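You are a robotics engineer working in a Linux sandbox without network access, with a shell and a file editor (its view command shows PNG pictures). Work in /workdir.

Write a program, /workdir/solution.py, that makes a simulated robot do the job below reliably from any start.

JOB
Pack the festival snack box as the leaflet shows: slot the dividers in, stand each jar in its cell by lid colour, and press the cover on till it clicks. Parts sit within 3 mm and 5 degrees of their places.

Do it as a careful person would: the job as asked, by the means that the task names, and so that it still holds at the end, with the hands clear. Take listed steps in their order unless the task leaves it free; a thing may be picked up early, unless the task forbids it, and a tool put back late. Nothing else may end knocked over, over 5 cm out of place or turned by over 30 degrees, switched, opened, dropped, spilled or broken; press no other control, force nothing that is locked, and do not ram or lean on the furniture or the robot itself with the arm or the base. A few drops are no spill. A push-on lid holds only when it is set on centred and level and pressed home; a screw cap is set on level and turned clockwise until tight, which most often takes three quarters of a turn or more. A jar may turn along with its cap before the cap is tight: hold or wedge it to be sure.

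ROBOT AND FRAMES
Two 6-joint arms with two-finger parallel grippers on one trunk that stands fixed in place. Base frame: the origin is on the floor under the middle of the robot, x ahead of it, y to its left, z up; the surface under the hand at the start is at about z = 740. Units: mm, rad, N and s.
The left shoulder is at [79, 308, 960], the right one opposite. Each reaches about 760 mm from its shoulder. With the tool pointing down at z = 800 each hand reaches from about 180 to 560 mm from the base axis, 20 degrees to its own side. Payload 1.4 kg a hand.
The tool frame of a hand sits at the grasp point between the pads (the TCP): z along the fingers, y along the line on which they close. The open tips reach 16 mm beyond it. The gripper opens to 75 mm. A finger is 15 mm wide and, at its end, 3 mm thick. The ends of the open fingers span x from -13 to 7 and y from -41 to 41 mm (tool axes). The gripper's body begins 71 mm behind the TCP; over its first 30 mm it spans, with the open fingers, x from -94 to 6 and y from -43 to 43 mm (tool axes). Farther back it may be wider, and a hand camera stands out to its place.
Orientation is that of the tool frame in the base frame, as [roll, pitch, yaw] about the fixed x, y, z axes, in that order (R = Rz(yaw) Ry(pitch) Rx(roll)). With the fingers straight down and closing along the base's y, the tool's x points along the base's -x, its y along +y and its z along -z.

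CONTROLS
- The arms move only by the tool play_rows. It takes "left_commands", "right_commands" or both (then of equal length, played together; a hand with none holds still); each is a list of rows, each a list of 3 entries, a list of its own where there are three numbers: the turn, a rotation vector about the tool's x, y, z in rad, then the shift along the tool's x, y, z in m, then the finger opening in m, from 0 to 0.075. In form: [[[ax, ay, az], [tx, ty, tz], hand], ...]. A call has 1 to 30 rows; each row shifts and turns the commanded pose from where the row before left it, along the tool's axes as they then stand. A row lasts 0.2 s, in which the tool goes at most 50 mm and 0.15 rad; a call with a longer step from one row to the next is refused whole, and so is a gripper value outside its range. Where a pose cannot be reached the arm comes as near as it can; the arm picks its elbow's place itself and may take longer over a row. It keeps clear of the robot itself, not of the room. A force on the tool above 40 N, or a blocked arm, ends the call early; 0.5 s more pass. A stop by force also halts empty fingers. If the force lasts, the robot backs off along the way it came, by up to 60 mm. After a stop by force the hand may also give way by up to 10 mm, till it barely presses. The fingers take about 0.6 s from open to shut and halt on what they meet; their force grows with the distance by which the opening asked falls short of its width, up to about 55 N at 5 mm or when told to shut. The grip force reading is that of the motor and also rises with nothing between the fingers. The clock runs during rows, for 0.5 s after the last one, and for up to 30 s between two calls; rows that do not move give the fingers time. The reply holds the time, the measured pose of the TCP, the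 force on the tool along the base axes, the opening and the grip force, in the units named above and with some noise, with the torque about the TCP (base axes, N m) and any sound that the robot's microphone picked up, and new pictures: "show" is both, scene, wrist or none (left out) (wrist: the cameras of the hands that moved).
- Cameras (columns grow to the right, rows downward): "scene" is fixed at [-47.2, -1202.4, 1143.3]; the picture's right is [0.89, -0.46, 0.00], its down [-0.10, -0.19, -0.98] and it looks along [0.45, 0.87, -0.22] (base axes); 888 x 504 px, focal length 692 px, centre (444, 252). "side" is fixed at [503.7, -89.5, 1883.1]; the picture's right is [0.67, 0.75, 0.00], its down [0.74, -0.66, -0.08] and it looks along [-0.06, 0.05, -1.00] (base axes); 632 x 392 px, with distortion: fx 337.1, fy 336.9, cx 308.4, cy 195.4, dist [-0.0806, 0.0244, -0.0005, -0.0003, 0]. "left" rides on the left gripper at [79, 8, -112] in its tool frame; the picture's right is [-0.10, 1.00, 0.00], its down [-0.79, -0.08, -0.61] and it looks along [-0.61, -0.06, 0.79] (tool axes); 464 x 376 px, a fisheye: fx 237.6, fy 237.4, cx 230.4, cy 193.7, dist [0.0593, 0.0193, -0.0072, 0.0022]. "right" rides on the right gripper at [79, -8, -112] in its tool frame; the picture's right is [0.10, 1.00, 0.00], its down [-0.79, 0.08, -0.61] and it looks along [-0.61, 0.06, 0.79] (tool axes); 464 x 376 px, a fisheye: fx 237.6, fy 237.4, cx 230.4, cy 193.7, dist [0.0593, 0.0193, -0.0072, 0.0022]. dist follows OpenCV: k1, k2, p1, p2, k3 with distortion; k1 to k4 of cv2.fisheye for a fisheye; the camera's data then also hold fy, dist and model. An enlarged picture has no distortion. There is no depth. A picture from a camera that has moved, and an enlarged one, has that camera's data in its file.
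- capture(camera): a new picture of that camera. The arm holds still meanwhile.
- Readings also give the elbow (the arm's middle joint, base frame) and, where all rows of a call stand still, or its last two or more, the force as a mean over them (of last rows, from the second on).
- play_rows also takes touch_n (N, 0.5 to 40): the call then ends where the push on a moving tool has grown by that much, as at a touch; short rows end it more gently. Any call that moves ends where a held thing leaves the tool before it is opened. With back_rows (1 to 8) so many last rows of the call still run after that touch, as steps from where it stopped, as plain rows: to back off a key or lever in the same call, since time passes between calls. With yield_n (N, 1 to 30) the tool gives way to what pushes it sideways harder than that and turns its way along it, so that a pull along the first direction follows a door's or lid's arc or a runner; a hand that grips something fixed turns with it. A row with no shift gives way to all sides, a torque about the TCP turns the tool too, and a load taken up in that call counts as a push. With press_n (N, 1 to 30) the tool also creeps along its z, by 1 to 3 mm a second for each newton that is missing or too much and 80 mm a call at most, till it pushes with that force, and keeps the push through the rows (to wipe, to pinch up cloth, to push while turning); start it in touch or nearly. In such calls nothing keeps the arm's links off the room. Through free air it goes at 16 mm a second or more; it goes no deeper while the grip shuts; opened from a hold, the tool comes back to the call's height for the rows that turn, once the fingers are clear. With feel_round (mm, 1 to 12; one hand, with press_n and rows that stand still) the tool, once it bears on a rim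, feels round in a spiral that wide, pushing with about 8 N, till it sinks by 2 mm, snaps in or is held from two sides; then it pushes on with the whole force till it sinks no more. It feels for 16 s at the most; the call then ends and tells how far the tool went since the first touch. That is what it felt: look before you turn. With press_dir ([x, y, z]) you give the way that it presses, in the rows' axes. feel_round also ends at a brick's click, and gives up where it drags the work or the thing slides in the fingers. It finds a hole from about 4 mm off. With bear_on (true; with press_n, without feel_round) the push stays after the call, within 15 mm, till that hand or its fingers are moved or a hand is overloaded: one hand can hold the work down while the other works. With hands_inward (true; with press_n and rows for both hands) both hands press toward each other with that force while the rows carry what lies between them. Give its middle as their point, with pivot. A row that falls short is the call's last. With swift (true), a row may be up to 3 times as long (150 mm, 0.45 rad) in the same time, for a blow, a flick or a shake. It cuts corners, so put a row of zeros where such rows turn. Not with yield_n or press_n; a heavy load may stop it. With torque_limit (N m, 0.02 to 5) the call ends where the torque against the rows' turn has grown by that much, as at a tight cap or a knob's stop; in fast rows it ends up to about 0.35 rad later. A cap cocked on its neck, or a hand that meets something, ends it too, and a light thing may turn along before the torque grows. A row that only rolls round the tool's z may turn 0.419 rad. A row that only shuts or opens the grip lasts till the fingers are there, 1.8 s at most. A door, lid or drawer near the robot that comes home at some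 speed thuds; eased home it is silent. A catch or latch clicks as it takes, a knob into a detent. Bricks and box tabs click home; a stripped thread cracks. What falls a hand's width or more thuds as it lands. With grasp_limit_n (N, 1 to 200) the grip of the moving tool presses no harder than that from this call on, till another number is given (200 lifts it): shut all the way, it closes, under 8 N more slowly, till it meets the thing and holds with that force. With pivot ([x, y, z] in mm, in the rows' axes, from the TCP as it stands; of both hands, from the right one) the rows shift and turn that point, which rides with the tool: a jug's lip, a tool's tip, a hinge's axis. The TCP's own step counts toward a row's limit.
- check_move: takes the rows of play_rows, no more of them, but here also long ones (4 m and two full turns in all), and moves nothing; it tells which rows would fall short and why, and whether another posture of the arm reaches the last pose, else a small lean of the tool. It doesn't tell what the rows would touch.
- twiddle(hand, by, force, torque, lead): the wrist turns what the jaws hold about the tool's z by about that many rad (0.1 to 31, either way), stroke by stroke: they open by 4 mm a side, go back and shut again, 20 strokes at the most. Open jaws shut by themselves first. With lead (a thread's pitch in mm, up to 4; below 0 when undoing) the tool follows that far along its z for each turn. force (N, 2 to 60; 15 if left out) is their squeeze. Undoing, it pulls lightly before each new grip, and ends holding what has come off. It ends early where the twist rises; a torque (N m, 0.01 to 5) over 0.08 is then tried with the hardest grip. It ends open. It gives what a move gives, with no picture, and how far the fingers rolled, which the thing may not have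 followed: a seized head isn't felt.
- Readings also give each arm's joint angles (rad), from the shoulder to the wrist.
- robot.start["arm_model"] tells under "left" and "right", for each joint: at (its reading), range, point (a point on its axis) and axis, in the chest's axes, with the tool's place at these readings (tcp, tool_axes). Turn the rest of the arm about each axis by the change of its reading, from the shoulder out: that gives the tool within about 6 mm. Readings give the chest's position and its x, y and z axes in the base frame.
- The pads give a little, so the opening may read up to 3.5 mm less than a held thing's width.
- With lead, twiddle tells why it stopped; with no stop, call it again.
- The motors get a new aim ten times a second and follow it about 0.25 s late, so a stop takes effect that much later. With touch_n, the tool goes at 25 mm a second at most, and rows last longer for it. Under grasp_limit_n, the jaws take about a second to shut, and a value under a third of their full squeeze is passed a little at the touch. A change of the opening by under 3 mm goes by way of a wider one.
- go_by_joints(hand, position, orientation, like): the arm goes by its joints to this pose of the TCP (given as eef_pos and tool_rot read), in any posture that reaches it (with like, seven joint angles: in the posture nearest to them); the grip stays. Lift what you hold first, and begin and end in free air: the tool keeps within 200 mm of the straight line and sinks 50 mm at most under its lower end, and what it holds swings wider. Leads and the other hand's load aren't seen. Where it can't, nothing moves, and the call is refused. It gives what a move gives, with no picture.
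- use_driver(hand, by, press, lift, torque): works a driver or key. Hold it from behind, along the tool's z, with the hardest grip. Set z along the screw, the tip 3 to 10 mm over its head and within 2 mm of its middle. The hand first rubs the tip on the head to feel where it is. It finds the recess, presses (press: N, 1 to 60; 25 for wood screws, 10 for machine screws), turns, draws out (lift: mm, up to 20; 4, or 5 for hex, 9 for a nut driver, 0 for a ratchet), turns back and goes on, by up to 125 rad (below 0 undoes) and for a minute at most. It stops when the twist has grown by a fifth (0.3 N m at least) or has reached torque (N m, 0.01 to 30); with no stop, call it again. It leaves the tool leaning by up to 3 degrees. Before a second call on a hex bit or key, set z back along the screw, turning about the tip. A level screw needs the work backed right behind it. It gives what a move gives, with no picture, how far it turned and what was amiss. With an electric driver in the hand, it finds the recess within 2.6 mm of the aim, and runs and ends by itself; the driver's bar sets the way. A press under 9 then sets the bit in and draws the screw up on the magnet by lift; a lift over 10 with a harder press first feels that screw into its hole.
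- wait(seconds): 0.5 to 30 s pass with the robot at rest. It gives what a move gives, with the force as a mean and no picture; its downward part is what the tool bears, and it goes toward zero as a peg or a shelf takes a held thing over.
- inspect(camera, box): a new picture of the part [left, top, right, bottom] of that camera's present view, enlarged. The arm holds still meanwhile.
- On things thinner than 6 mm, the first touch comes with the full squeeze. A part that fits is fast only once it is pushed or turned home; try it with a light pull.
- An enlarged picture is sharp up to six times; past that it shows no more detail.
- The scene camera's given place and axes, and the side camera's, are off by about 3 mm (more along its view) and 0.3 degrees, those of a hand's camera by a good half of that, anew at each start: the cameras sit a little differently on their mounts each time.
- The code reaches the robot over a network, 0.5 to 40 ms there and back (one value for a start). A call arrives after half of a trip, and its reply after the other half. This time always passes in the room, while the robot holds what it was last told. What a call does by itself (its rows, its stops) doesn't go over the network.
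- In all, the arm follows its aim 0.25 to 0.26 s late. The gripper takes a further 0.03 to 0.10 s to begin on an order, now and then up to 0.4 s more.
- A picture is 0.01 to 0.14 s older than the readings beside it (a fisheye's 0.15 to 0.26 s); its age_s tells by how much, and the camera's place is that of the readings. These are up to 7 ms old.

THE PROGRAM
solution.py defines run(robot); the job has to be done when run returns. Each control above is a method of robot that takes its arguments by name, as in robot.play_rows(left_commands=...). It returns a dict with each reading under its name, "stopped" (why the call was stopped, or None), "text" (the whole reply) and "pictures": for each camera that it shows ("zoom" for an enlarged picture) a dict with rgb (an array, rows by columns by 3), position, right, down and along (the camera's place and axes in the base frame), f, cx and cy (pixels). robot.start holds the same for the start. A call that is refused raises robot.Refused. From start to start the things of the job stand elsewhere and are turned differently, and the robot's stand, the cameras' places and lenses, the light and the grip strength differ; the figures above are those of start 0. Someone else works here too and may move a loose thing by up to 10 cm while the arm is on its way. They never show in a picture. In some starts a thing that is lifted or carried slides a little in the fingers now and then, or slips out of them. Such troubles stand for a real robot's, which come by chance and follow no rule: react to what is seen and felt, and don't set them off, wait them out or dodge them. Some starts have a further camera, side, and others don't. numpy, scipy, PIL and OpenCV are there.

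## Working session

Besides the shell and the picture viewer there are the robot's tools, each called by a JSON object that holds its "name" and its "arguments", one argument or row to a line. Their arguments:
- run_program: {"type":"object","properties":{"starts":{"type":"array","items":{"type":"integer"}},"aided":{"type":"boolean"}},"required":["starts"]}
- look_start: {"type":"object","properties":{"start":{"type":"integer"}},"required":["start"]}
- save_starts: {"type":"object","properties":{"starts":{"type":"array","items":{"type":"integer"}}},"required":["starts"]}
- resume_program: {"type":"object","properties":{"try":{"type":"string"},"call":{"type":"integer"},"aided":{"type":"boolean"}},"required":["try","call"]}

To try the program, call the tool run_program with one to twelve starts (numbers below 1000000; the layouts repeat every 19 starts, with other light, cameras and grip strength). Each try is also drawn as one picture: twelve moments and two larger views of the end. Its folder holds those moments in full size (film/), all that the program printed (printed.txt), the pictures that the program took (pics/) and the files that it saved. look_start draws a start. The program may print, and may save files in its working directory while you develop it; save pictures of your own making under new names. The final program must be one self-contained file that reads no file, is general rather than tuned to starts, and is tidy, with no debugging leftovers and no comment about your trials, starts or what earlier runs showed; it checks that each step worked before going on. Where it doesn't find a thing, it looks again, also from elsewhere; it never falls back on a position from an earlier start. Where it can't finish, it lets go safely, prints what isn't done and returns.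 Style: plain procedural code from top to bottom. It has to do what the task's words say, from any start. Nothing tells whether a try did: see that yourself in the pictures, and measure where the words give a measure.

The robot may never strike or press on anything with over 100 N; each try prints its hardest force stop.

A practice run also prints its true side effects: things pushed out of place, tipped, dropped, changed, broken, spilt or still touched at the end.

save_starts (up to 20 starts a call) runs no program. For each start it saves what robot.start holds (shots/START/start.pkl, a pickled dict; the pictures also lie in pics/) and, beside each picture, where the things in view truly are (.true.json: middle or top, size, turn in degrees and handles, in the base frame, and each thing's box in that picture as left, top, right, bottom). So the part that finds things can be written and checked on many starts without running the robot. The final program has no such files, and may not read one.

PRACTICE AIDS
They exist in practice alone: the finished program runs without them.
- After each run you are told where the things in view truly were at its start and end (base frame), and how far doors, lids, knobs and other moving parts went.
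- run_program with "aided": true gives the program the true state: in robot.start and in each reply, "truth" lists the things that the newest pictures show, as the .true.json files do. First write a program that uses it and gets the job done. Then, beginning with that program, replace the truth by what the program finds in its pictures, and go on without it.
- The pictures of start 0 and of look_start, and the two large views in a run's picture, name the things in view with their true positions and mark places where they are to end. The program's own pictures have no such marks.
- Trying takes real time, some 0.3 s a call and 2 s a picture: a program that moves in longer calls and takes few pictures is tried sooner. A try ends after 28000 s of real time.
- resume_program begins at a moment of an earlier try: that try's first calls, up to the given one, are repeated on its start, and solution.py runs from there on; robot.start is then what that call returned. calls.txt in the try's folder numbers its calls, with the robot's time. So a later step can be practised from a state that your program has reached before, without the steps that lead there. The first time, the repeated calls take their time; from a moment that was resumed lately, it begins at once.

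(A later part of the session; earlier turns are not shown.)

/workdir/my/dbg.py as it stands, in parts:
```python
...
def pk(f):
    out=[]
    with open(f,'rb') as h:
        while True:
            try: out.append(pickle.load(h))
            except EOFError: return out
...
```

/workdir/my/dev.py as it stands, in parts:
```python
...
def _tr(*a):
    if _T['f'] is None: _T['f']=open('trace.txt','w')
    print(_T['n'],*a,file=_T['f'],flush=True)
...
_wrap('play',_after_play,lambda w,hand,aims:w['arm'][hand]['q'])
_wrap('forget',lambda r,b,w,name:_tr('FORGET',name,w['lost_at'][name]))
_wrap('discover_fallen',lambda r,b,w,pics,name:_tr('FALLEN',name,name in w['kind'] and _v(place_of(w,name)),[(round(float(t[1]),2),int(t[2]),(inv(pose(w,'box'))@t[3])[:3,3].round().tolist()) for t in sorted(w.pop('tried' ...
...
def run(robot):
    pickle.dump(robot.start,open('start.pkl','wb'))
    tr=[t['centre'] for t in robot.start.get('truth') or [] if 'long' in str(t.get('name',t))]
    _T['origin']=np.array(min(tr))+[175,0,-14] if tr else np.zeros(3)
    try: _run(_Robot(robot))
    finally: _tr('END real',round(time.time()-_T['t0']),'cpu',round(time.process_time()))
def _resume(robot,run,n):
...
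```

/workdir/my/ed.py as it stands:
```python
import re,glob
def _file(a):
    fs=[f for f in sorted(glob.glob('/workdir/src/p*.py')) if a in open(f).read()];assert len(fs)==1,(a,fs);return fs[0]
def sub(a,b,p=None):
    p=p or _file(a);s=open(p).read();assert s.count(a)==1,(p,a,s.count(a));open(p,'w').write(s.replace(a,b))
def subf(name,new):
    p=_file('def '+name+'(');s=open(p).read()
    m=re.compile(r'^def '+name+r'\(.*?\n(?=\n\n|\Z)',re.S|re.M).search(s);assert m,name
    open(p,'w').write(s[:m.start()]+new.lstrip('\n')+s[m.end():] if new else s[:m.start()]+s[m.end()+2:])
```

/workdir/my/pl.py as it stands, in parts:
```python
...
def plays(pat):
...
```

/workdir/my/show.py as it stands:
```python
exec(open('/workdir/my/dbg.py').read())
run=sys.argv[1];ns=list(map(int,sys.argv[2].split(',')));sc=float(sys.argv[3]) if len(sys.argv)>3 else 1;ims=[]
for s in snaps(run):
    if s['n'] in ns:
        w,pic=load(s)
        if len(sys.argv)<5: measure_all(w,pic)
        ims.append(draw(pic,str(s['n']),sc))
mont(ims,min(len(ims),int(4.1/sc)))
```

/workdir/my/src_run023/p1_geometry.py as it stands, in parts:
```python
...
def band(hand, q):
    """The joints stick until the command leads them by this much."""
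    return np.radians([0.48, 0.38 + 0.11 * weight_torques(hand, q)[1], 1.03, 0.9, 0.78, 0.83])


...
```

{"name": "run_program", "arguments": {
  "starts": [19,22,31,24],
  "aided": true
}}

```text
start 19: the program crashed; ended at 179 s after 63 calls; force stops 0; side effects: none; picture: runs/025_start19/film.png
truly, at the start (base frame, mm): long divider middle [392.0, 0.0, 766.0], turned -90.0 degrees; long divider middle [430.0, 0.0, 766.0], turned -90.0 degrees; short divider middle [382.0, 280.0, 766.0], turned -90.0 degrees; short divider middle [417.0, 280.0, 766.0], turned -90.0 degrees; short divider middle [452.0, 280.0, 766.0], turned -90.0 degrees; boondi jar middle [512.0, -325.0, 778.0], turned -90.0 degrees; laddu jar middle [680.0, -200.0, 778.0], turned 146.0 degrees; murukku jar middle [422.0, -250.0, 778.0], turned -90.0 degrees; chegodi jar middle [602.0, -325.0, 778.0], turned -90.0 degrees; murukku jar middle [512.0, -175.0, 778.0], turned -90.0 degrees; chegodi jar middle [447.0, -407.0, 778.0], turned 117.0 degrees; chegodi jar middle [670.0, -281.0, 778.0], turned -43.0 degrees; murukku jar middle [539.0, -391.0, 778.0], turned 131.0 degrees; chegodi jar middle [422.0, -175.0, 778.0], turned -90.0 degrees; murukku jar middle [697.0, -365.0, 778.0], turned 57.0 degrees; laddu jar middle [422.0, -325.0, 778.0], turned -90.0 degrees
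truly, at the end (base frame, mm): long divider middle [396.0, 3.0, 775.0], turned -90.0 degrees; long divider middle [595.0, 1.0, 770.0], turned -90.0 degrees; short divider middle [382.0, 280.0, 766.0], turned -90.0 degrees; short divider middle [417.0, 280.0, 766.0], turned -90.0 degrees; short divider middle [452.0, 280.0, 766.0], turned -90.0 degrees; boondi jar middle [512.0, -325.0, 778.0], turned -90.0 degrees; laddu jar middle [680.0, -200.0, 778.0], turned 146.0 degrees; murukku jar middle [422.0, -250.0, 778.0], turned -90.0 degrees; chegodi jar middle [602.0, -325.0, 778.0], turned -90.0 degrees; murukku jar middle [512.0, -175.0, 778.0], turned -90.0 degrees; chegodi jar middle [447.0, -407.0, 778.0], turned 117.0 degrees; chegodi jar middle [670.0, -281.0, 778.0], turned -43.0 degrees; murukku jar middle [539.0, -391.0, 778.0], turned 131.0 degrees; chegodi jar middle [422.0, -175.0, 778.0], turned -90.0 degrees; murukku jar middle [697.0, -365.0, 778.0], turned 57.0 degrees; laddu jar middle [422.0, -325.0, 778.0], turned -90.0 degrees
Traceback (most recent call last):
  File "solution.py", line 1673, in run
    try: _run(_Robot(robot))
         ~~~~^^^^^^^^^^^^^^^
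  File "solution.py", line 1580, in run
    not_done = pack_box(w)
  File "solution.py", line 1569, in pack_box
    if not all(pack(w, step) for step in undone(w, steps[:-1])):
           ~~~^^^^^^^^^^^^^^^^^^^^^^^^^^^^^^^^^^^^^^^^^^^^^^^^^
  File "solution.py", line 1569, in <genexpr>
    if not all(pack(w, step) for step in undone(w, steps[:-1])):
               ~~~~^^^^^^^^^
  File "solution.py", line 1697, in pack
    return _pack0(w,step)
  File "solution.py", line 1618, in g
    r=f(*a,**k)
  File "solution.py", line 1515, in pack
    if plan and transfer(w, plan):
                ~~~~~~~~^^^^^^^^^
  File "solution.py", line 1618, in g
    r=f(*a,**k)
  File "solution.py", line 1477, in transfer
    done = (put_jar if kind in COLOURS else put_cover if kind == 'cover' else put_divider)(w, plan, place)
  File "solution.py", line 1406, in put_divider
    travel(w, hand, tool_for(w, hand, held, 44))
    ~~~~~~^^^^^^^^^^^^^^^^^^^^^^^^^^^^^^^^^^^^^^
  File "solution.py", line 1700, in travel
    return _travel0(w,hand,goal)
  File "solution.py", line 819, in travel
    if follow(w, hand, path):
       ~~~~~~^^^^^^^^^^^^^^^
  File "solution.py", line 1618, in g
    r=f(*a,**k)
  File "solution.py", line 727, in follow
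    return play(w, hand, aims)
  File "solution.py", line 1618, in g
    r=f(*a,**k)
  File "solution.py", line 695, in play
    forget(w, arm['holds'], way_back * min(1, OVERRUN / (length(way_back) + 1)))
    ~~~~~~^^^^^^^^^^^^^^^^^^^^^^^^^^^^^^^^^^^^^^^^^^^^^^^^^^^^^^^^^^^^^^^^^^^^^^
  File "solution.py", line 1619, in g
    if after: after(r,b,*a,**k)
              ~~~~~^^^^^^^^^^^^
TypeError: <lambda>() takes 4 positional arguments but 5 were given

start 22: the program crashed; ended at 184 s after 63 calls; force stops 0; side effects: none; picture: runs/025_start22/film.png
truly, at the start (base frame, mm): long divider middle [292.0, 0.0, 766.0], turned -90.0 degrees; long divider middle [330.0, 0.0, 766.0], turned -90.0 degrees; short divider middle [282.0, 280.0, 766.0], turned -90.0 degrees; short divider middle [317.0, 280.0, 766.0], turned -90.0 degrees; short divider middle [352.0, 280.0, 766.0], turned -90.0 degrees; boondi jar middle [412.0, -325.0, 778.0], turned -90.0 degrees; laddu jar middle [546.0, -171.0, 778.0], turned 176.0 degrees; murukku jar middle [347.0, -242.0, 778.0], turned 1.0 degrees; chegodi jar middle [482.0, -313.0, 778.0], turned -42.0 degrees; murukku jar middle [445.0, -192.0, 778.0], turned 92.0 degrees; chegodi jar middle [264.0, -390.0, 778.0], turned 137.0 degrees; chegodi jar middle [583.0, -267.0, 778.0], turned -72.0 degrees; murukku jar middle [423.0, -428.0, 778.0], turned -118.0 degrees; chegodi jar middle [322.0, -175.0, 778.0], turned -90.0 degrees; murukku jar middle [545.0, -430.0, 778.0], turned -134.0 degrees; laddu jar middle [294.0, -315.0, 778.0], turned 2.0 degrees
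truly, at the end (base frame, mm): long divider middle [496.0, -1.0, 770.0], turned -90.0 degrees; long divider middle [316.0, 3.0, 759.0], turned -90.0 degrees; short divider middle [282.0, 280.0, 766.0], turned -90.0 degrees; short divider middle [317.0, 280.0, 766.0], turned -90.0 degrees; short divider middle [352.0, 280.0, 766.0], turned -90.0 degrees; boondi jar middle [412.0, -325.0, 778.0], turned -90.0 degrees; laddu jar middle [546.0, -171.0, 778.0], turned 176.0 degrees; murukku jar middle [347.0, -242.0, 778.0], turned 1.0 degrees; chegodi jar middle [482.0, -313.0, 778.0], turned -42.0 degrees; murukku jar middle [445.0, -192.0, 778.0], turned 92.0 degrees; chegodi jar middle [264.0, -390.0, 778.0], turned 137.0 degrees; chegodi jar middle [583.0, -267.0, 778.0], turned -72.0 degrees; murukku jar middle [423.0, -428.0, 778.0], turned -118.0 degrees; chegodi jar middle [322.0, -175.0, 778.0], turned -90.0 degrees; murukku jar middle [545.0, -430.0, 778.0], turned -134.0 degrees; laddu jar middle [294.0, -315.0, 778.0], turned 2.0 degrees
Traceback (most recent call last):
  File "solution.py", line 1673, in run
    try: _run(_Robot(robot))
         ~~~~^^^^^^^^^^^^^^^
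  File "solution.py", line 1580, in run
    not_done = pack_box(w)
  File "solution.py", line 1569, in pack_box
    if not all(pack(w, step) for step in undone(w, steps[:-1])):
           ~~~^^^^^^^^^^^^^^^^^^^^^^^^^^^^^^^^^^^^^^^^^^^^^^^^^
  File "solution.py", line 1569, in <genexpr>
    if not all(pack(w, step) for step in undone(w, steps[:-1])):
               ~~~~^^^^^^^^^
  File "solution.py", line 1697, in pack
    return _pack0(w,step)
  File "solution.py", line 1618, in g
    r=f(*a,**k)
  File "solution.py", line 1515, in pack
    if plan and transfer(w, plan):
                ~~~~~~~~^^^^^^^^^
  File "solution.py", line 1618, in g
    r=f(*a,**k)
  File "solution.py", line 1477, in transfer
    done = (put_jar if kind in COLOURS else put_cover if kind == 'cover' else put_divider)(w, plan, place)
  File "solution.py", line 1406, in put_divider
    travel(w, hand, tool_for(w, hand, held, 44))
    ~~~~~~^^^^^^^^^^^^^^^^^^^^^^^^^^^^^^^^^^^^^^
  File "solution.py", line 1700, in travel
    return _travel0(w,hand,goal)
  File "solution.py", line 819, in travel
    if follow(w, hand, path):
       ~~~~~~^^^^^^^^^^^^^^^
  File "solution.py", line 1618, in g
    r=f(*a,**k)
  File "solution.py", line 727, in follow
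    return play(w, hand, aims)
  File "solution.py", line 1618, in g
    r=f(*a,**k)
  File "solution.py", line 695, in play
    forget(w, arm['holds'], way_back * min(1, OVERRUN / (length(way_back) + 1)))
    ~~~~~~^^^^^^^^^^^^^^^^^^^^^^^^^^^^^^^^^^^^^^^^^^^^^^^^^^^^^^^^^^^^^^^^^^^^^^
  File "solution.py", line 1619, in g
    if after: after(r,b,*a,**k)
              ~~~~~^^^^^^^^^^^^
TypeError: <lambda>() takes 4 positional arguments but 5 were given

start 31: the program crashed; ended at 163 s after 58 calls; force stops 0; side effects: none; picture: runs/025_start31/film.png
truly, at the start (base frame, mm): long divider middle [342.0, 50.0, 766.0], turned -90.0 degrees; long divider middle [380.0, 50.0, 766.0], turned -90.0 degrees; short divider middle [332.0, 330.0, 766.0], turned -90.0 degrees; short divider middle [367.0, 330.0, 766.0], turned -90.0 degrees; short divider middle [402.0, 330.0, 766.0], turned -90.0 degrees; boondi jar middle [462.0, -275.0, 778.0], turned -90.0 degrees; laddu jar middle [631.0, -121.0, 778.0], turned -120.0 degrees; murukku jar middle [382.0, -191.0, 778.0], turned 62.0 degrees; chegodi jar middle [624.0, -291.0, 778.0], turned 38.0 degrees; murukku jar middle [462.0, -125.0, 778.0], turned -90.0 degrees; chegodi jar middle [327.0, -353.0, 778.0], turned 101.0 degrees; chegodi jar middle [594.0, -192.0, 778.0], turned 22.0 degrees; murukku jar middle [473.0, -339.0, 778.0], turned 82.0 degrees; chegodi jar middle [372.0, -125.0, 778.0], turned -90.0 degrees; murukku jar middle [598.0, -370.0, 778.0], turned 159.0 degrees; laddu jar middle [404.0, -300.0, 778.0], turned -96.0 degrees
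truly, at the end (base frame, mm): long divider middle [546.0, 51.0, 770.0], turned -90.0 degrees; long divider middle [384.0, 48.0, 775.0], turned -90.0 degrees; short divider middle [332.0, 330.0, 766.0], turned -90.0 degrees; short divider middle [367.0, 330.0, 766.0], turned -90.0 degrees; short divider middle [402.0, 330.0, 766.0], turned -90.0 degrees; boondi jar middle [462.0, -275.0, 778.0], turned -90.0 degrees; laddu jar middle [631.0, -121.0, 778.0], turned -120.0 degrees; murukku jar middle [382.0, -191.0, 778.0], turned 62.0 degrees; chegodi jar middle [624.0, -291.0, 778.0], turned 38.0 degrees; murukku jar middle [462.0, -125.0, 778.0], turned -90.0 degrees; chegodi jar middle [327.0, -353.0, 778.0], turned 101.0 degrees; chegodi jar middle [594.0, -192.0, 778.0], turned 22.0 degrees; murukku jar middle [473.0, -339.0, 778.0], turned 82.0 degrees; chegodi jar middle [372.0, -125.0, 778.0], turned -90.0 degrees; murukku jar middle [598.0, -370.0, 778.0], turned 159.0 degrees; laddu jar middle [404.0, -300.0, 778.0], turned -96.0 degrees
Traceback (most recent call last):
  File "solution.py", line 1673, in run
    try: _run(_Robot(robot))
         ~~~~^^^^^^^^^^^^^^^
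  File "solution.py", line 1580, in run
    not_done = pack_box(w)
  File "solution.py", line 1569, in pack_box
    if not all(pack(w, step) for step in undone(w, steps[:-1])):
           ~~~^^^^^^^^^^^^^^^^^^^^^^^^^^^^^^^^^^^^^^^^^^^^^^^^^
  File "solution.py", line 1569, in <genexpr>
    if not all(pack(w, step) for step in undone(w, steps[:-1])):
               ~~~~^^^^^^^^^
  File "solution.py", line 1697, in pack
    return _pack0(w,step)
  File "solution.py", line 1618, in g
    r=f(*a,**k)
  File "solution.py", line 1515, in pack
    if plan and transfer(w, plan):
                ~~~~~~~~^^^^^^^^^
  File "solution.py", line 1618, in g
    r=f(*a,**k)
  File "solution.py", line 1477, in transfer
    done = (put_jar if kind in COLOURS else put_cover if kind == 'cover' else put_divider)(w, plan, place)
  File "solution.py", line 1406, in put_divider
    travel(w, hand, tool_for(w, hand, held, 44))
    ~~~~~~^^^^^^^^^^^^^^^^^^^^^^^^^^^^^^^^^^^^^^
  File "solution.py", line 1700, in travel
    return _travel0(w,hand,goal)
  File "solution.py", line 819, in travel
    if follow(w, hand, path):
       ~~~~~~^^^^^^^^^^^^^^^
  File "solution.py", line 1618, in g
    r=f(*a,**k)
  File "solution.py", line 727, in follow
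    return play(w, hand, aims)
  File "solution.py", line 1618, in g
    r=f(*a,**k)
  File "solution.py", line 695, in play
    forget(w, arm['holds'], way_back * min(1, OVERRUN / (length(way_back) + 1)))
    ~~~~~~^^^^^^^^^^^^^^^^^^^^^^^^^^^^^^^^^^^^^^^^^^^^^^^^^^^^^^^^^^^^^^^^^^^^^^
  File "solution.py", line 1619, in g
    if after: after(r,b,*a,**k)
              ~~~~~^^^^^^^^^^^^
TypeError: <lambda>() takes 4 positional arguments but 5 were given

start 24: the program ran to its end; ended at 1611 s after 384 calls; force stops 0; side effects: none; picture: runs/025_start24/film.png
truly, at the start (base frame, mm): long divider middle [392.0, 150.0, 766.0], turned -90.0 degrees; long divider middle [430.0, 150.0, 766.0], turned -90.0 degrees; short divider middle [382.0, 430.0, 766.0], turned -90.0 degrees; short divider middle [417.0, 430.0, 766.0], turned -90.0 degrees; short divider middle [452.0, 430.0, 766.0], turned -90.0 degrees; boondi jar middle [512.0, -175.0, 778.0], turned -90.0 degrees; laddu jar middle [688.0, -50.0, 778.0], turned -77.0 degrees; murukku jar middle [422.0, -100.0, 778.0], turned -90.0 degrees; chegodi jar middle [602.0, -175.0, 778.0], turned -90.0 degrees; murukku jar middle [531.0, -31.0, 778.0], turned 10.0 degrees; chegodi jar middle [409.0, -267.0, 778.0], turned -163.0 degrees; chegodi jar middle [693.0, -138.0, 778.0], turned -102.0 degrees; murukku jar middle [512.0, -250.0, 778.0], turned -90.0 degrees; chegodi jar middle [422.0, -25.0, 778.0], turned -90.0 degrees; murukku jar middle [624.0, -269.0, 778.0], turned -167.0 degrees; laddu jar middle [445.0, -163.0, 778.0], turned 176.0 degrees
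truly, at the end (base frame, mm): long divider middle [608.0, 149.0, 770.0], turned -90.0 degrees; long divider middle [565.0, 210.0, 778.0], turned -86.0 degrees; short divider middle [382.0, 430.0, 766.0], turned -90.0 degrees; short divider middle [417.0, 430.0, 766.0], turned -90.0 degrees; short divider middle [452.0, 430.0, 766.0], turned -90.0 degrees; boondi jar middle [512.0, -175.0, 778.0], turned -90.0 degrees; laddu jar middle [688.0, -50.0, 778.0], turned -77.0 degrees; murukku jar middle [422.0, -100.0, 778.0], turned -90.0 degrees; chegodi jar middle [602.0, -175.0, 778.0], turned -90.0 degrees; murukku jar middle [531.0, -31.0, 778.0], turned 10.0 degrees; chegodi jar middle [409.0, -267.0, 778.0], turned -163.0 degrees; chegodi jar middle [693.0, -138.0, 778.0], turned -102.0 degrees; murukku jar middle [512.0, -250.0, 778.0], turned -90.0 degrees; chegodi jar middle [422.0, -25.0, 778.0], turned -90.0 degrees; murukku jar middle [624.0, -269.0, 778.0], turned -167.0 degrees; laddu jar middle [445.0, -163.0, 778.0], turned 176.0 degrees
Not done: far long divider; near long divider; right short divider; middle short divider; left short divider; blue jar in cell 1; yellow jar in cell 2; green jar in cell 3; red jar in cell 4; green jar in cell 5; red jar in cell 6; red jar in cell 7; green jar in cell 8; red jar in cell 9; green jar in cell 10; yellow jar in cell 11; blue jar in cell 12; cover.
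```

```bash
cd /workdir; sed -i "s/_wrap('forget',lambda r,b,w,name:/_wrap('forget',lambda r,b,w,name,*a:/" my/dev.py; python3 - <<'EOF'
exec(open('/workdir/my/ed.py').read())
sub("    finally: _tr('END real'","    except Exception: _tr('CRASH',traceback.format_exc());print(traceback.format_exc()[-500:])\n    finally: _tr('END real'",'/workdir/my/dev.py')
EOF
grep -n "" runs/025_start24/trace.txt | sed -n '/==== PACK/,$p' | head -75 | cut -d: -f2- | cut -c1-260
```

```text
37 ==== PACK long [29.  0.] box [566.1 161.7] 2.02
37 == TAKE long 0 left [431. 122. 780.] cost 5.2 lean 0 0.03 tilt 29 heading -88 t 129.5
39 move l 30 [431. 122. 835.] err [0.9 0.2 1.4] [ 0.1 -0.4  0.4] F [1. 0. 1.] w 74.9
40 look l box:0.82/136 long0!:0.42/142 | at [-136.5  -58.9   14. ] tilt[0. 0.]
40 TAKE -> False
40 PUT long 0 False off (np.float64(176.1), array([-165.5,  -58.9,   -4. ]))
40 == TAKE long 0 left [431. 122. 780.] cost 5.3 lean 0 0.03 tilt 29 heading -88 t 139.8
41 move l 3 [431. 122. 835.] err [-0.8  0.9  0.4] [0.2 0.  0.1] F [-3.  1.  1.] w 74.9
42 look l box:0.80/132 long0:0.66/134 | at [-137.1  -57.5   14. ] tilt[0. 0.]
43 move l 8 [430. 123. 780.] err [ 1.6 -0.2  0.7] [-0.  -0.5  0.2] F [-0. -1.  2.] w 20.5
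44 look l box:0.88/115 long0:0.60/161 green7!:0.73/11 | at [-137.   -57.9   14. ] tilt[0. 0.]
47 settle l True 3 [2.6 0.6] [1.2 0.7]
48 gap 0.0 2.2 53.3 moved [-1.3  0.3 -0.2]
49 move l 24 [593. 188. 828.] err [-0.9  2.3 -4.5] [0.  0.1 0.5] F [ 6. -1. -0.] w 2.2
50 move r 24 [445.  44. 951.] err [-1.2 -1.   1.2] [-0.1  0.1 -0.2] F [-3. -3. -1.] w 74.9
51 look l box:0.84/315/z3 long0:0.87/68 long1!:0.32/41 | at [24.5  3.5 53.5] tilt[0.5 1.3] off[-4.2  3.4 35.5] pad[-21.5  -0.1  21.7]
52 look r box:0.80/234 long0!:0.09/165 long0!:0.13/164 | at [24.5  3.5 53.5] tilt[0.5 1.3] off[-4.2  3.4 35.5] pad[-21.5  -0.1  21.7]
53 move l 7 [593. 188. 827.] err [ 1.6  1.9 11.7] [-0.2 -1.5  0.1] F [-2.  0. -1.] w 2.2
54 move l 9 [593. 188. 827.] err [ -4.    1.3 -10.5] [ 1.2  1.  -0.2] F [1. 0. 0.] w 2.2
55 move l 8 [593. 188. 827.] err [-0.1 -0.3 -0.6] [ 0.2 -0.4 -0.3] F [ 1.  0. -1.] w 2.2
55 settle l True 3 [6.  7.4] [0.6 1.2]
56 look l box:0.84/308 long0:0.87/70 long1!:0.38/45 red8:1.00/40/z3 | at [25.8  0.  57.2] tilt[-0.3  1.9] off[-2.7  0.1 39.2] pad[-22.1   0.1  21.8]
57 look r box:0.65/243 long0!:0.09/170 long0!:0.09/169 | at [25.8  0.  57.2] tilt[-0.3  1.9] off[-2.7  0.1 39.2] pad[-22.1   0.1  21.9]
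59 move l 9 [593. 189. 827.] err [-3.5  1.2 14. ] [ 0.  -0.8  0.1] F [ 2.  0. -1.] w 2.2
60 move l 10 [593. 189. 827.] err [ 0.2 -1.3 -3.4] [-0.2 -1.  -0.1] F [-5.  1.  0.] w 2.2
61 move l 4 [593. 189. 827.] err [-1.  -0.2  9.5] [-0.2 -1.  -0. ] F [ 4. -0. -1.] w 2.2
62 move l 7 [593. 189. 827.] err [-4.   1.1 -9.7] [ 0.7 -0.  -0.1] F [-5.  1. -0.] w 2.2
62 settle l False 5 [3.1 3.4] [ 4.4 11.4]
63 FORGET long 1 [391.8 155.8 752. ]
63 discover [] rejected [] 0.0
63 look l box:0.87/313/z3 long0:0.88/68 long1!:0.35/43 | at [20.8  1.7 45.3] tilt[-1.9  0.7] off[-8.   2.2 27.3] pad[-21.9   0.3  21.5]
64 discover [] rejected [] 0.0
64 look r box:0.74/270 long0!:0.09/159/z7 long0!:0.15/163 | at [20.8  1.7 45.3] tilt[-1.9  0.7] off[-8.   2.2 27.3] pad[-21.9   0.3  21.5]
65 move l 10 [594. 188. 827.] err [-3.6  1.6  6. ] [ 0.3 -0.1 -0. ] F [ 4.  0. -1.] w 2.2
66 move l 6 [594. 188. 827.] err [ -2.9   1.7 -12.8] [ 0.2  0.4 -0. ] F [ 3.  0. -0.] w 2.2
67 move l 9 [594. 188. 827.] err [ 4.4 -0.3 32.2] [-0.5 -3.4  0.2] F [-5.  2. -1.] w 2.2
68 move l 19 [594. 188. 827.] err [-5.3  0.7 -9.4] [-0.   0.8  0. ] F [-4.  1.  0.] w 1.8
69 move l 8 [594. 188. 827.] err [ 4.  -0.2 33.2] [-0.5 -3.4  0. ] F [-5.  1. -1.] w 1.8
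69 settle l False 5 [ 8.4 18.6] [ 5.7 34.8]
70 discover [] rejected [] 0.0
70 look l box:0.86/312 long0:0.70/69 | at [33.3 -1.6 93.3] tilt[-0.2  5.5] off[ 5.7 -1.6 75.3] pad[-22.5   0.1  21.5]
71 discover [] rejected [] 0.0
71 look r box:0.75/322 long0!:0.41/172 long0:0.50/170 | at [33.1 -0.6 94.2] tilt[0.2 5.3] off[ 5.4 -0.6 76.3] pad[-21.4   0.1  20.7]
72 move l 20 [593. 188. 826.] err [ 0.2 -0.1 -5. ] [-0.  -0.6  0.1] F [-1. -0.  1.] w 2.2
73 move l 5 [593. 188. 826.] err [-1.  -0.4  9.3] [-0.1 -1.   0.1] F [ 5. -1. -1.] w 1.8
74 move l 7 [593. 188. 826.] err [-2.6 -0.5 -2. ] [ 0.1  0.1 -0.1] F [ 1. -0.  0.] w 1.8
76 move l 9 [593. 188. 826.] err [-1.6  0.7 17. ] [-0.1 -1.1 -0. ] F [ 3. -0. -0.] w 1.8
76 settle l False 5 [ 6.2 34.8] [ 1.3 17.3]
78 move l 31 [593. 188. 802.] err [-8.4  0.5 -6.6] [ 0.2  1.7 -0.6] F [-6. -0.  1.] w 2.2
79 gap 20 20.2 0.0 moved [-0.1  0.  -1.4]
80 move l 8 [585. 188. 849.] err [-4.9  0.5  2.7] [-0.1 -1.1 -0. ] F [ 4. -1. -1.] w 20.2
81 discover [] rejected [] 0.0
81 look l box:0.86/315 long0!:0.00/71 | at [29. -0. 18.] tilt[0. 0.] off[ 0. -0.  0.]
82 discover [] rejected [] 0.0
82 look r box:0.71/369 long0!:0.21/182 | at [29. -0. 18.] tilt[0. 0.] off[-0. -0.  0.]
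83 move r 24 [ 190. -500.  980.] err [1.4 0.1 1. ] [-0.2 -0.5  0. ] F [ 2. -2.  0.] w 74.9
85 move l 33 [572. 146. 879.] err [-0.2  2.1 -0.3] [-0.1  0.2  0.1] F [ 5. -2. -0.] w 74.9
86 FORGET long 0 [595.1 162.7 752. ]
86 discover [] rejected [] 0.0
86 look l box:0.70/383 long0!:0.15/128
86 PUT long 0 False off False
87 move l 13 [544. 167. 907.] err [ 0.5 -0.7 -1.9] [-0.3  0.1  0.3] F [ 5. -2.  1.] w 74.9
88 discover [] rejected [] 0.0
88 look l box:0.70/394
89 move l 11 [539. 127. 901.] err [-0.8 -2.8 -0.8] [-0.1  0.1 -0.3] F [ 5. -2.  1.] w 74.9
90 discover [] rejected [] 0.0
90 look l box:0.66/391
91 move l 19 [554. 206. 904.] err [-0.8 -1.1  1.8] [-0. -0. -0.] F [-6.  1. -2.] w 74.9
92 discover [] rejected [] 0.0
92 look l box:0.75/381 cover17!:0.35/34
92 FALLEN long 0 False [(0.74, 409, [21.0, 60.0, 24.0]), (0.73, 401, [21.0, 60.0, 24.0])] 36
92 FALLEN long 1 False [(0.74, 409, [21.0, 60.0, 24.0]), (0.73, 401, [21.0, 60.0, 24.0])] 39
93 move l 10 [378. 153. 915.] err [ 0.5  0.7 -1.3] [ 0.  -0.1 -0.2] F [ 4. -1.  0.] w 74.9
94 discover [] rejected [] 0.0
94 look l box:0.73/246 cover17:0.57/112/z3
```

```bash
cd /workdir; grep -E "discover|look" runs/025_start24/trace.txt | awk '$1<=37' | cut -c1-330; python3 - <<'EOF'
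exec(open('/workdir/my/dbg.py').read())
np.set_printoptions(precision=1)
for p in pk('runs/025_start24/plays.pkl'):
    if 49<=p['n']<=69 and p['hand']=='left': print(p['n'],'q0',np.degrees(p['q0'][1:4]),'aim',np.degrees(p['aims'][-1][1:4]),'minJ3',round(np.degrees(p['aims'][:,2].min()),1),'q',np.degrees(p['q'][1:4]),'lead',np.degrees(p['lead'][1:4]))
EOF
```

```text
3 discover [] rejected [] 1.5
3 look l box!:0.39/306 box!:0.30/287
6 discover [('box', [558.0, 138.0])] rejected [] 0.9
6 look r box:0.83/240/z4
9 look l box:0.68/366
11 look l box:0.74/366
13 look l box:0.77/371/z4
17 look r box:0.65/334/z4
19 look r box:0.79/428/z3
23 look l box:0.66/298
26 discover [('red 8', [428.0, -17.0]), ('red 10', [611.0, -160.0]), ('green 7', [430.0, -92.0]), ('green 9', [524.0, -238.0]), ('green 12', [536.0, -19.0]), ('yellow 6', [455.0, -153.0]), ('blue 5', [522.0, -163.0]), ('blue 16', [556.0, -97.0]), ('long 0', [432.0, 98.0])] rejected [('red 11', 1.0, np.int64(15)), ('green 12', 0.
26 look r box:0.72/195 red11!:1.00/15/z4 green12!:0.95/22 yellow15!:0.65/23
28 discover [('red 11', [422.0, -258.0])] rejected [('green 14', 1.0, np.int64(20))] 7.9
28 look r box:0.81/130 red13!:0.36/11/z4 red13!:0.20/30 red13!:0.25/24/z4 green14!:1.00/20 green14!:0.32/19 green14!:0.18/34
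30 discover [('red 13', [699.0, -121.0]), ('green 14', [635.0, -253.0])] rejected [('yellow 15', 1.0, np.int64(16))] 7.7
30 look r box:0.81/96 yellow15!:1.00/16/z4
32 discover [('yellow 15', [693.0, -33.0])] rejected [] 4.1
32 look r box:0.83/270
35 discover [('long 1', [392.0, 157.0])] rejected [] 4.4
35 look l box:0.76/286
37 discover [('cover 17', [570.0, 452.0]), ('short 2', [444.0, 439.0]), ('short 3', [409.0, 438.0]), ('short 4', [374.0, 437.0])] rejected [] 2.1
37 look l box:0.69/139
49 q0 [ 35.   15.9 -64.9] aim [ 68.2 -60.6 -18.7] minJ3 -64.6 q [ 68.7 -58.  -20.1] lead [-0.6 -2.6  1.3]
53 q0 [ 68.7 -58.  -20.1] aim [ 68.7 -64.  -16.3] minJ3 -64.0 q [ 68.9 -62.3 -17.6] lead [-0.3 -1.7  1.2]
54 q0 [ 68.9 -62.3 -17.6] aim [ 72.4 -64.  -16.3] minJ3 -64.0 q [ 72.6 -64.8 -16.1] lead [-0.3  0.9 -0.2]
55 q0 [ 72.6 -64.8 -16.1] aim [ 68.7 -62.  -18. ] minJ3 -62.0 q [ 71.2 -64.1 -17. ] lead [-2.5  1.9 -1. ]
58 q0 [ 71.2 -64.1 -17. ] aim [ 70.2 -62.2 -17.6] minJ3 -62.2 q [ 70.  -60.  -18.6] lead [ 0.2 -2.3  1. ]
59 q0 [ 70.  -60.  -18.6] aim [ 68.1 -63.1 -16.5] minJ3 -63.1 q [ 68.8 -63.  -16.3] lead [-0.8 -0.2 -0.3]
60 q0 [ 68.8 -63.  -16.3] aim [ 71.8 -62.2 -18.3] minJ3 -62.2 q [ 70.  -61.1 -19.3] lead [ 1.8 -1.2  0.9]
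61 q0 [ 70.  -61.1 -19.3] aim [ 68.2 -63.1 -16.5] minJ3 -63.1 q [ 70.2 -64.6 -16.1] lead [-2.1  1.4 -0.4]
62 q0 [ 70.2 -64.6 -16.1] aim [ 71.9 -61.1 -18. ] minJ3 -61.1 q [ 69.9 -59.6 -19.5] lead [ 1.9 -1.6  1.5]
65 q0 [ 69.9 -59.6 -19.5] aim [ 68.1 -63.4 -17. ] minJ3 -63.4 q [ 69.7 -63.4 -16.7] lead [-1.7 -0.  -0.3]
66 q0 [ 69.7 -63.4 -16.7] aim [ 71.7 -62.4 -18.7] minJ3 -62.4 q [ 71.  -61.7 -19. ] lead [ 0.6 -0.7  0.3]
67 q0 [ 71.  -61.7 -19. ] aim [ 68.2 -63.3 -16.9] minJ3 -63.3 q [ 67.1 -63.5 -17.1] lead [1.  0.1 0.2]
68 q0 [ 67.1 -63.5 -17.1] aim [ 71.8 -62.2 -17.6] minJ3 -62.2 q [ 70.3 -60.8 -18.6] lead [ 1.4 -1.5  1. ]
69 q0 [ 70.3 -60.8 -18.6] aim [ 68.2 -63.3 -16.8] minJ3 -63.3 q [ 67.4 -64.1 -16.5] lead [ 0.7  0.9 -0.4]
```

```bash
cd /workdir; sed -n '/==== PACK/,$p' runs/025_start19/trace.txt | head -24 | cut -c1-230;  python3 - <<'EOF'
exec(open('/workdir/my/dbg.py').read())
np.set_printoptions(precision=1)
for p in pk('runs/025_start19/plays.pkl'):
    if 42<=p['n']<=55 and p['hand']=='left': print(p['n'],'q0',np.degrees(p['q0'][1:4]),'aim',np.degrees(p['aims'][-1][1:4]),'minJ3',round(np.degrees(p['aims'][:,2].min()),1),'q',np.degrees(p['q'][1:4]),'lead',np.degrees(p['lead'][1:4]))
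EOF
python3 my/show.py 025_start24 26,32,35,40 1.5
```

```text
31 ==== PACK long [29.  0.] box [561.8  -7.7] -0.24
31 == TAKE long 1 left [426.  19. 779.] cost 9.2 lean 0 0.09 tilt 40 heading -90 t 97.6
32 move l 27 [426.  19. 834.] err [ 0.5  0.9 -0.5] [ 0.4 -0.5 -0.1] F [-0.  0.  2.] w 75.0
33 look l box:0.81/156 long1:0.76/161 green9!:0.10/10 green12!:0.70/10 | at [-136.4    0.6   14. ] tilt[0. 0.] E[0.6 0.6 0. ]
34 move l 8 [426.  19. 779.] err [-0.7  1.   3. ] [ 0.4 -0.4  0.1] F [0. 0. 2.] w 19.9
35 look l box:0.88/152 long1:0.66/179 | at [-136.5    0.5   14. ] tilt[0. 0.] E[0.5 0.5 0. ]
36 move l 4 [425.  18. 779.] err [0.  0.9 0.9] [ 0.5 -0.3  0.1] F [-3.  1.  1.] w 19.9
36 settle l True 1 [1.  3.8] [1.1 1. ]
37 gap 0.0 2.1 54.6 moved [ 0.6 -0.8  0.2]
38 move l 23 [588.  18. 828.] err [ -7.6   4.8 -19.8] [ 1.3  2.5 -0. ] F [-1.  0.  2.] w 1.9
39 move r 20 [419. -92. 952.] err [ 2.1 -4.  -1.6] [-0.2 -0.3 -0.4] F [0. 0. 2.] w 75.0
40 look l box:0.80/311 long1:0.91/66 yellow6!:0.80/10 green12!:0.29/17 | at [18.4  4.6 43.7] tilt[ 2.8 -2.3] off[-10.    5.3  25.7] E[0.4 1.6 3.7] pad[20.8  0.3 20.9]
41 look r box:0.84/262 long1!:0.92/166/z4 long1:0.90/166 | at [18.5  3.6 39.6] tilt[ 4.3 -2.4] off[-9.9  4.7 21.7] E[ 0.5  0.6 -0.4] pad[22.1  0.2 24.2]
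42 move l 13 [588.  20. 828.] err [-0.1  1.2 -3.9] [ 0.5 -0.3  0. ] F [ 6. -2. -1.] w 1.9
43 move l 5 [588.  20. 828.] err [0.2 0.9 0.3] [ 0.5 -0.1  0.2] F [-4.  1.  0.] w 1.9
46 move l 6 [588.  20. 828.] err [0.2 1.4 1.9] [ 0.3 -0.3  0.3] F [-0. -1. -1.] w 1.9
46 settle l False 5 [11.3 29.1] [1.9 2.4]
47 look l box:0.85/324 long1!:0.84/68/z4 long1:0.88/66 green12!:0.48/27 | at [28.   2.3 65.5] tilt[-0.8 -4.7] off[ 0.2  2.1 47.5] E[0.  2.3 3.5] pad[20.5 -0.5 23.2]
48 look r box:0.87/225 long1!:0.94/170/z5 long1:0.96/172 | at [28.1  0.4 61.5] tilt[ 0.5 -4.6] off[ 0.2  0.5 43.6] E[ 0.1  0.4 -0.5] pad[22.6 -0.6 26.7]
49 move l 26 [588.  20. 806.] err [-1.6  2.2 -1.9] [0.  0.3 0.1] F [-2. -0. -0.] w 1.9
50 gap 20 19.9 0.0 moved [ 0.1 -0.1  0.2]
51 move l 8 [581.  22. 859.] err [-2.7 -2.3 -3.6] [ 0.   0.6 -0.4] F [-1.  0. -2.] w 19.9
52 look l box:0.78/348 long1:0.97/93 long0!:0.43/35 yellow15:0.97/40/z4 | at [28.5  0.1 17. ] tilt[-0.2 -0.4] off[-0.4  0.  -1. ] E[ 0.5 -0.9 -1. ]
53 look r box:0.87/356/z4 long1:0.98/127 | at [28.5  0.4 17.7] tilt[-0.  -0.3] off[-0.4  0.4 -0.3] E[ 0.5 -0.6 -0.3]
42 q0 [ 73.4 -61.4 -33.9] aim [ 66.4 -52.7 -41.4] minJ3 -60.3 q [ 67.7 -52.  -41.6] lead [-1.4 -0.8  0.2]
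43 q0 [ 67.7 -52.  -41.6] aim [ 70.2 -54.6 -39.5] minJ3 -54.6 q [ 68.3 -53.7 -40.2] lead [ 1.8 -1.   0.6]
44 q0 [ 68.3 -53.7 -40.2] aim [ 68.2 -53.6 -40.4] minJ3 -53.6 q [ 68.3 -53.9 -40.2] lead [-0.2  0.2 -0.3]
45 q0 [ 68.3 -53.9 -40.2] aim [ 68.3 -53.9 -40.2] minJ3 -53.9 q [ 68.6 -53.2 -40.5] lead [-0.4 -0.7  0.2]
46 q0 [ 68.6 -53.2 -40.5] aim [ 66.4 -54.6 -39.5] minJ3 -54.6 q [ 67.5 -52.9 -40.6] lead [-1.2 -1.8  1. ]
49 q0 [ 67.5 -52.9 -40.6] aim [ 66.1 -44.8 -48. ] minJ3 -51.6 q [ 66.6 -44.4 -48.5] lead [-0.6 -0.5  0.4]Traceback (most recent call last):
  File "<stdin>", line 4, in <module>
IndexError: index -1 is out of bounds for axis 0 with size 0
```

View /workdir/my/a.png

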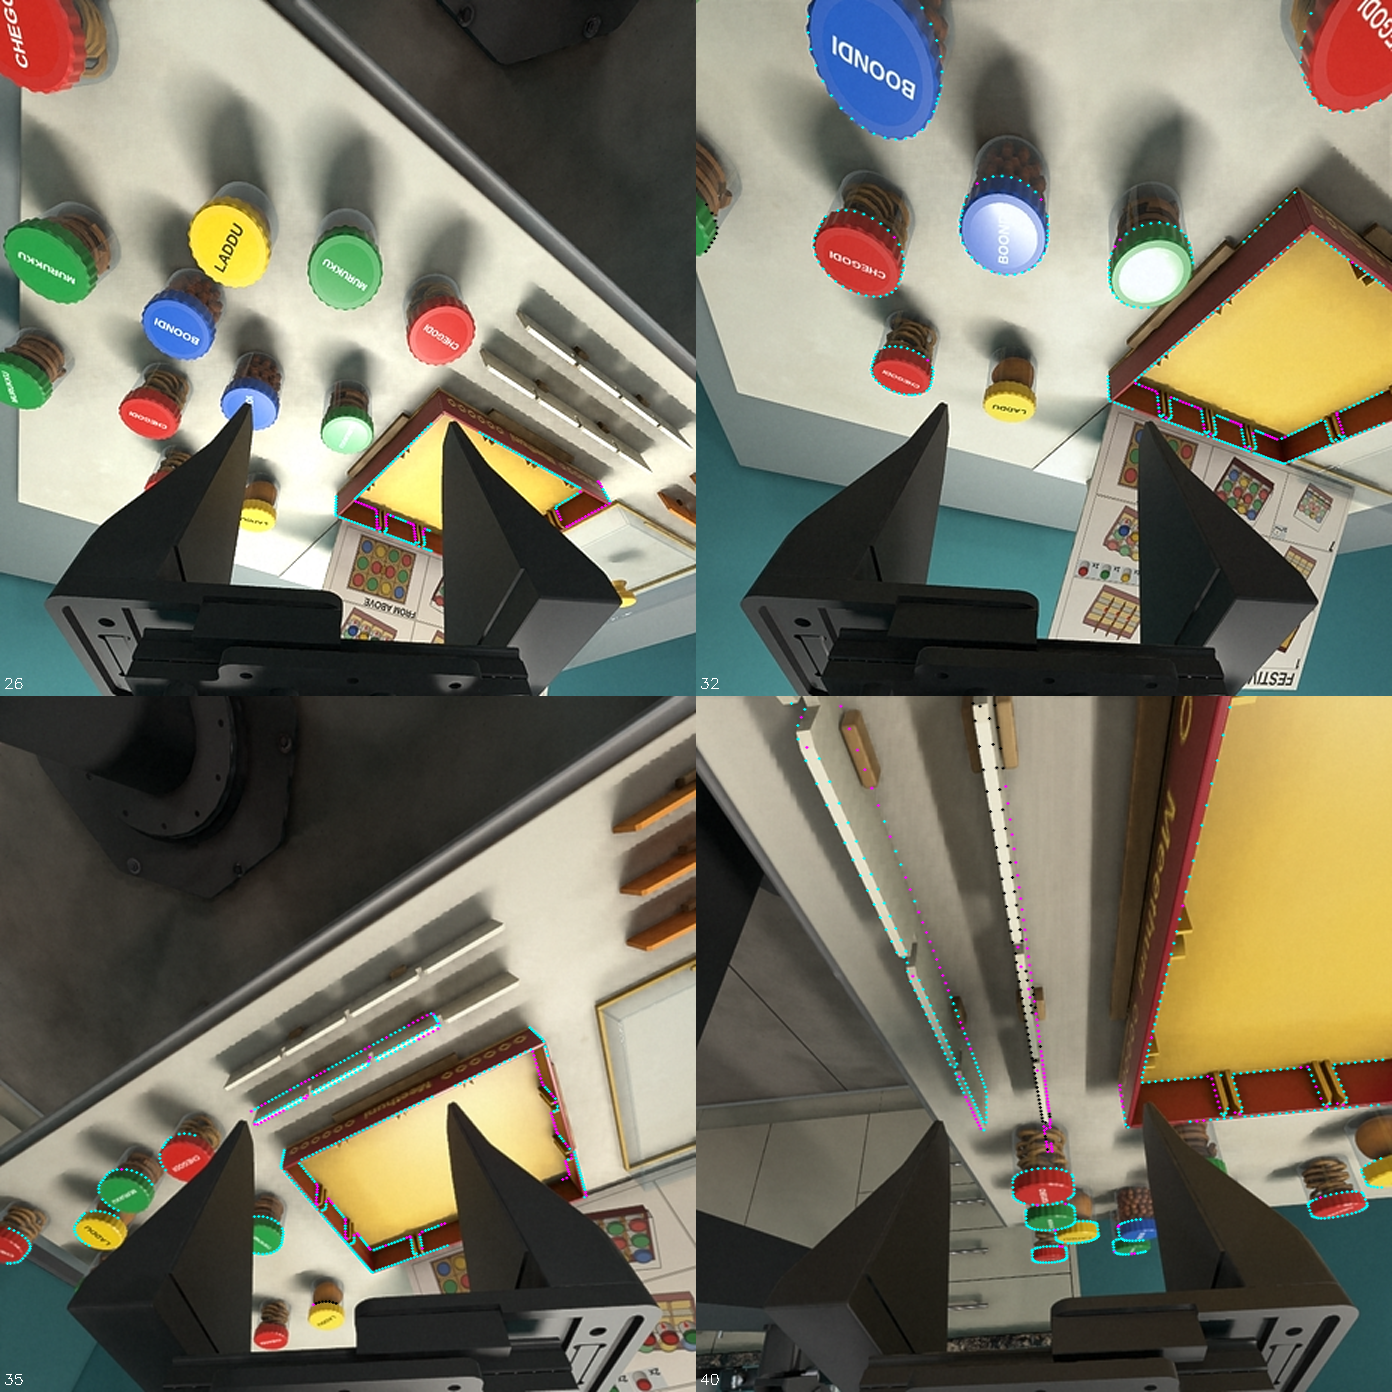

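```bash
cd /workdir; python3 - <<'EOF'
exec(open('/workdir/my/dbg.py').read())
np.set_printoptions(precision=1,linewidth=250)
for r,ns in (('025_start19',(38,)),('025_start24',(49,53,67))):
  for p in pk(f'runs/{r}/plays.pkl'):
    if p['n'] in ns:
        print(r,p['n'],'q0',np.degrees(p['q0'][1:4]),'q',np.degrees(p['q'][1:4]),'lead',np.degrees(p['lead'][1:4]),'band',np.degrees(band('left',p['q'])[1]));print(np.degrees(p['aims'][-12:,1:4].T))
# errors against J3 for all free moves
R=[]
for f in glob.glob('runs/02[345]*/plays.pkl')+glob.glob('runs/01[67]*/plays.pkl'):
    tr={}
    for l in open(f.replace('plays.pkl','trace.txt')):
        t=l.replace('[',' ').replace(']',' ').split()
        if t[1]=='move': tr[int(t[0])]=[int(t[3])]+[float(x) for x in t[8:11]]
    for p in pk(f):
        if p['n'] in tr and 'by' in p and ('travel' in p['by'] or 'settle' in p['by']): R.append([np.degrees(p['aims'][-1][2]),'travel' in p['by']]+tr[p['n']])
R=np.array(R)
for tv in (1,0):
  for a,b in ((-70,-58),(-58,-52),(-52,-46),(-46,-38),(-38,-25),(-25,0),(0,70)):
    m=(R[:,0]>a)&(R[:,0]<=b)&(R[:,1]==tv)
    if m.any(): print(tv,a,b,m.sum(),'rms',np.sqrt((R[m,3:]**2).mean(0)),'max',np.abs(R[m,3:]).max(0))
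EOF
grep -E "FALLEN|TAKE|FORGET" runs/025_start24/trace.txt | cut -c1-170 | head -20
```

```text
025_start19 38 q0 [ 38.8  13.6 -78.1] q [ 73.4 -61.4 -33.9] lead [ 0.4  0.1 -1.5] band 2.072238941644782
[[ 47.3  54.2  60.2  64.5  66.1  66.5  67.7  69.3  71.   72.6  73.7  73.9]
 [-30.8 -42.8 -53.4 -60.9 -63.7 -63.7 -63.7 -63.7 -63.7 -63.7 -63.7 -61.2]
 [-40.1 -34.6 -29.9 -26.6 -25.3 -27.5 -28.7 -30.2 -32.  -33.5 -34.6 -35.3]]
025_start24 49 q0 [ 35.   15.9 -64.9] q [ 68.7 -58.  -20.1] lead [-0.6 -2.6  1.3] band 2.0145015612810346
[[ 48.3  54.6  59.9  63.5  64.9  65.3  66.5  68.1  69.8  71.4  72.3  68.2]
 [-36.4 -47.1 -56.1 -62.3 -64.6 -64.6 -64.6 -64.6 -64.6 -64.6 -62.2 -60.6]
 [-21.6 -16.4 -12.   -9.   -7.8 -10.1 -11.2 -12.8 -14.5 -16.1 -17.5 -18.7]]
025_start24 53 q0 [ 68.7 -58.  -20.1] q [ 68.9 -62.3 -17.6] lead [-0.3 -1.7  1.2] band 2.015746784236746
[[ 70.8  71.2  71.9  72.7  69.3  68.8  68.7]
 [-59.3 -60.4 -62.  -64.  -64.  -64.  -64. ]
 [-19.1 -18.5 -17.5 -16.5 -16.4 -16.3 -16.3]]
025_start24 67 q0 [ 71.  -61.7 -19. ] q [ 67.1 -63.5 -17.1] lead [1.  0.1 0.2] band 2.0044749628353107
[[ 72.9  73.   69.2  69.   68.8  68.5  68.3  68.2  68.2]
 [-62.8 -63.3 -63.3 -63.3 -63.3 -63.3 -63.3 -63.3 -63.3]
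 [-18.  -17.7 -17.6 -17.4 -17.3 -17.1 -17.  -16.9 -16.9]]
1 -70 -58 4 rms [ 4.1  3.3 11. ] max [ 7.6  4.8 19.8]
1 -58 -52 23 rms [ 8.9 33.  12.3] max [ 32.5 113.5  49. ]
1 -52 -46 81 rms [13.7 23.1 22.5] max [102.5 123.4 144. ]
1 -46 -38 174 rms [12.6 35.7 12.2] max [ 86.4 270.8  69.2]
1 -38 -25 152 rms [17.  16.2  7.9] max [143.2 118.4  81.7]
1 -25 0 150 rms [30.7 39.3 15.3] max [155.5 229.7  79.9]
1 0 70 418 rms [38.  65.4 17.7] max [305.  708.9 131. ]
0 -70 -58 39 rms [ 3.3  1.2 12. ] max [ 7.3  3.7 33.2]
0 -58 -52 21 rms [1.4 2.  3.3] max [2.9 4.5 5. ]
0 -52 -46 40 rms [1.6 1.7 5.2] max [ 4.3  3.5 14.6]
0 -46 -38 25 rms [1.2 1.2 2.6] max [3.1 2.9 6.8]
0 -38 -25 72 rms [1.1 1.  2.9] max [3.2 2.1 7.3]
0 -25 0 15 rms [0.6 1.1 2.9] max [1.1 2.4 4.9]
0 0 70 25 rms [25.2 37.5 17.1] max [36.  44.7 27.3]
37 == TAKE long 0 left [431. 122. 780.] cost 5.2 lean 0 0.03 tilt 29 heading -88 t 129.5
40 TAKE -> False
40 == TAKE long 0 left [431. 122. 780.] cost 5.3 lean 0 0.03 tilt 29 heading -88 t 139.8
63 FORGET long 1 [391.8 155.8 752. ]
86 FORGET long 0 [595.1 162.7 752. ]
92 FALLEN long 0 False [(0.74, 409, [21.0, 60.0, 24.0]), (0.73, 401, [21.0, 60.0, 24.0])] 36
92 FALLEN long 1 False [(0.74, 409, [21.0, 60.0, 24.0]), (0.73, 401, [21.0, 60.0, 24.0])] 39
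98 FALLEN long 0 [-195.9   -6.1   -1.4][ 49.7 -49.5 -79.8] [(0.73, 417, [-172.0, -0.0, 1.0]), (0.79, 234, [-196.0, -6.0, -1.0])] 38
98 FALLEN long 1 [-107.9   -3.4   -1. ][-25.2  25.1 -87.6] [(0.73, 417, [-172.0, -0.0, 1.0]), (0.83, 179, [-78.0, -6.0, -5.0])] 38
98 == TAKE long 0 left [359. 222. 777.] cost 30.3 lean 0 0 STOPOVER [-64.6 203.2  38.5][ 88.4 -19.6 -19.6] tilt 0 heading -88 t 311.5
100 TAKE -> False
100 == TAKE long 0 left [359. 222. 777.] cost 30.3 lean 0 0 STOPOVER [-64.6 203.2  38.5][ 88.4 -19.6 -19.6] tilt 0 heading -88 t 346.2
102 TAKE -> False
102 == TAKE long 0 left [359. 222. 777.] cost 30.3 lean 0 0 STOPOVER [-64.6 203.2  38.5][ 88.4 -19.6 -19.6] tilt 0 heading -88 t 350.6
104 TAKE -> False
109 FORGET long 0 [382.6 146.2 752. ]
115 FALLEN long 0 False [(0.77, 448, [-172.0, -0.0, 1.0]), (0.78, 236, [-196.0, -3.0, -1.0])] 43
121 FALLEN long 0 False [(0.75, 438, [-174.0, -0.0, 0.0]), (0.71, 347, [-167.0, -0.0, 2.0])] 48
127 FALLEN long 0 False [(0.72, 381, [22.0, 60.0, 24.0]), (0.68, 364, [20.0, 60.0, 26.0])] 46
134 FALLEN long 0 False [(0.65, 172, [-213.0, -148.0, -2.0]), (0.54, 166, [-224.0, -152.0, -8.0])] 49
```

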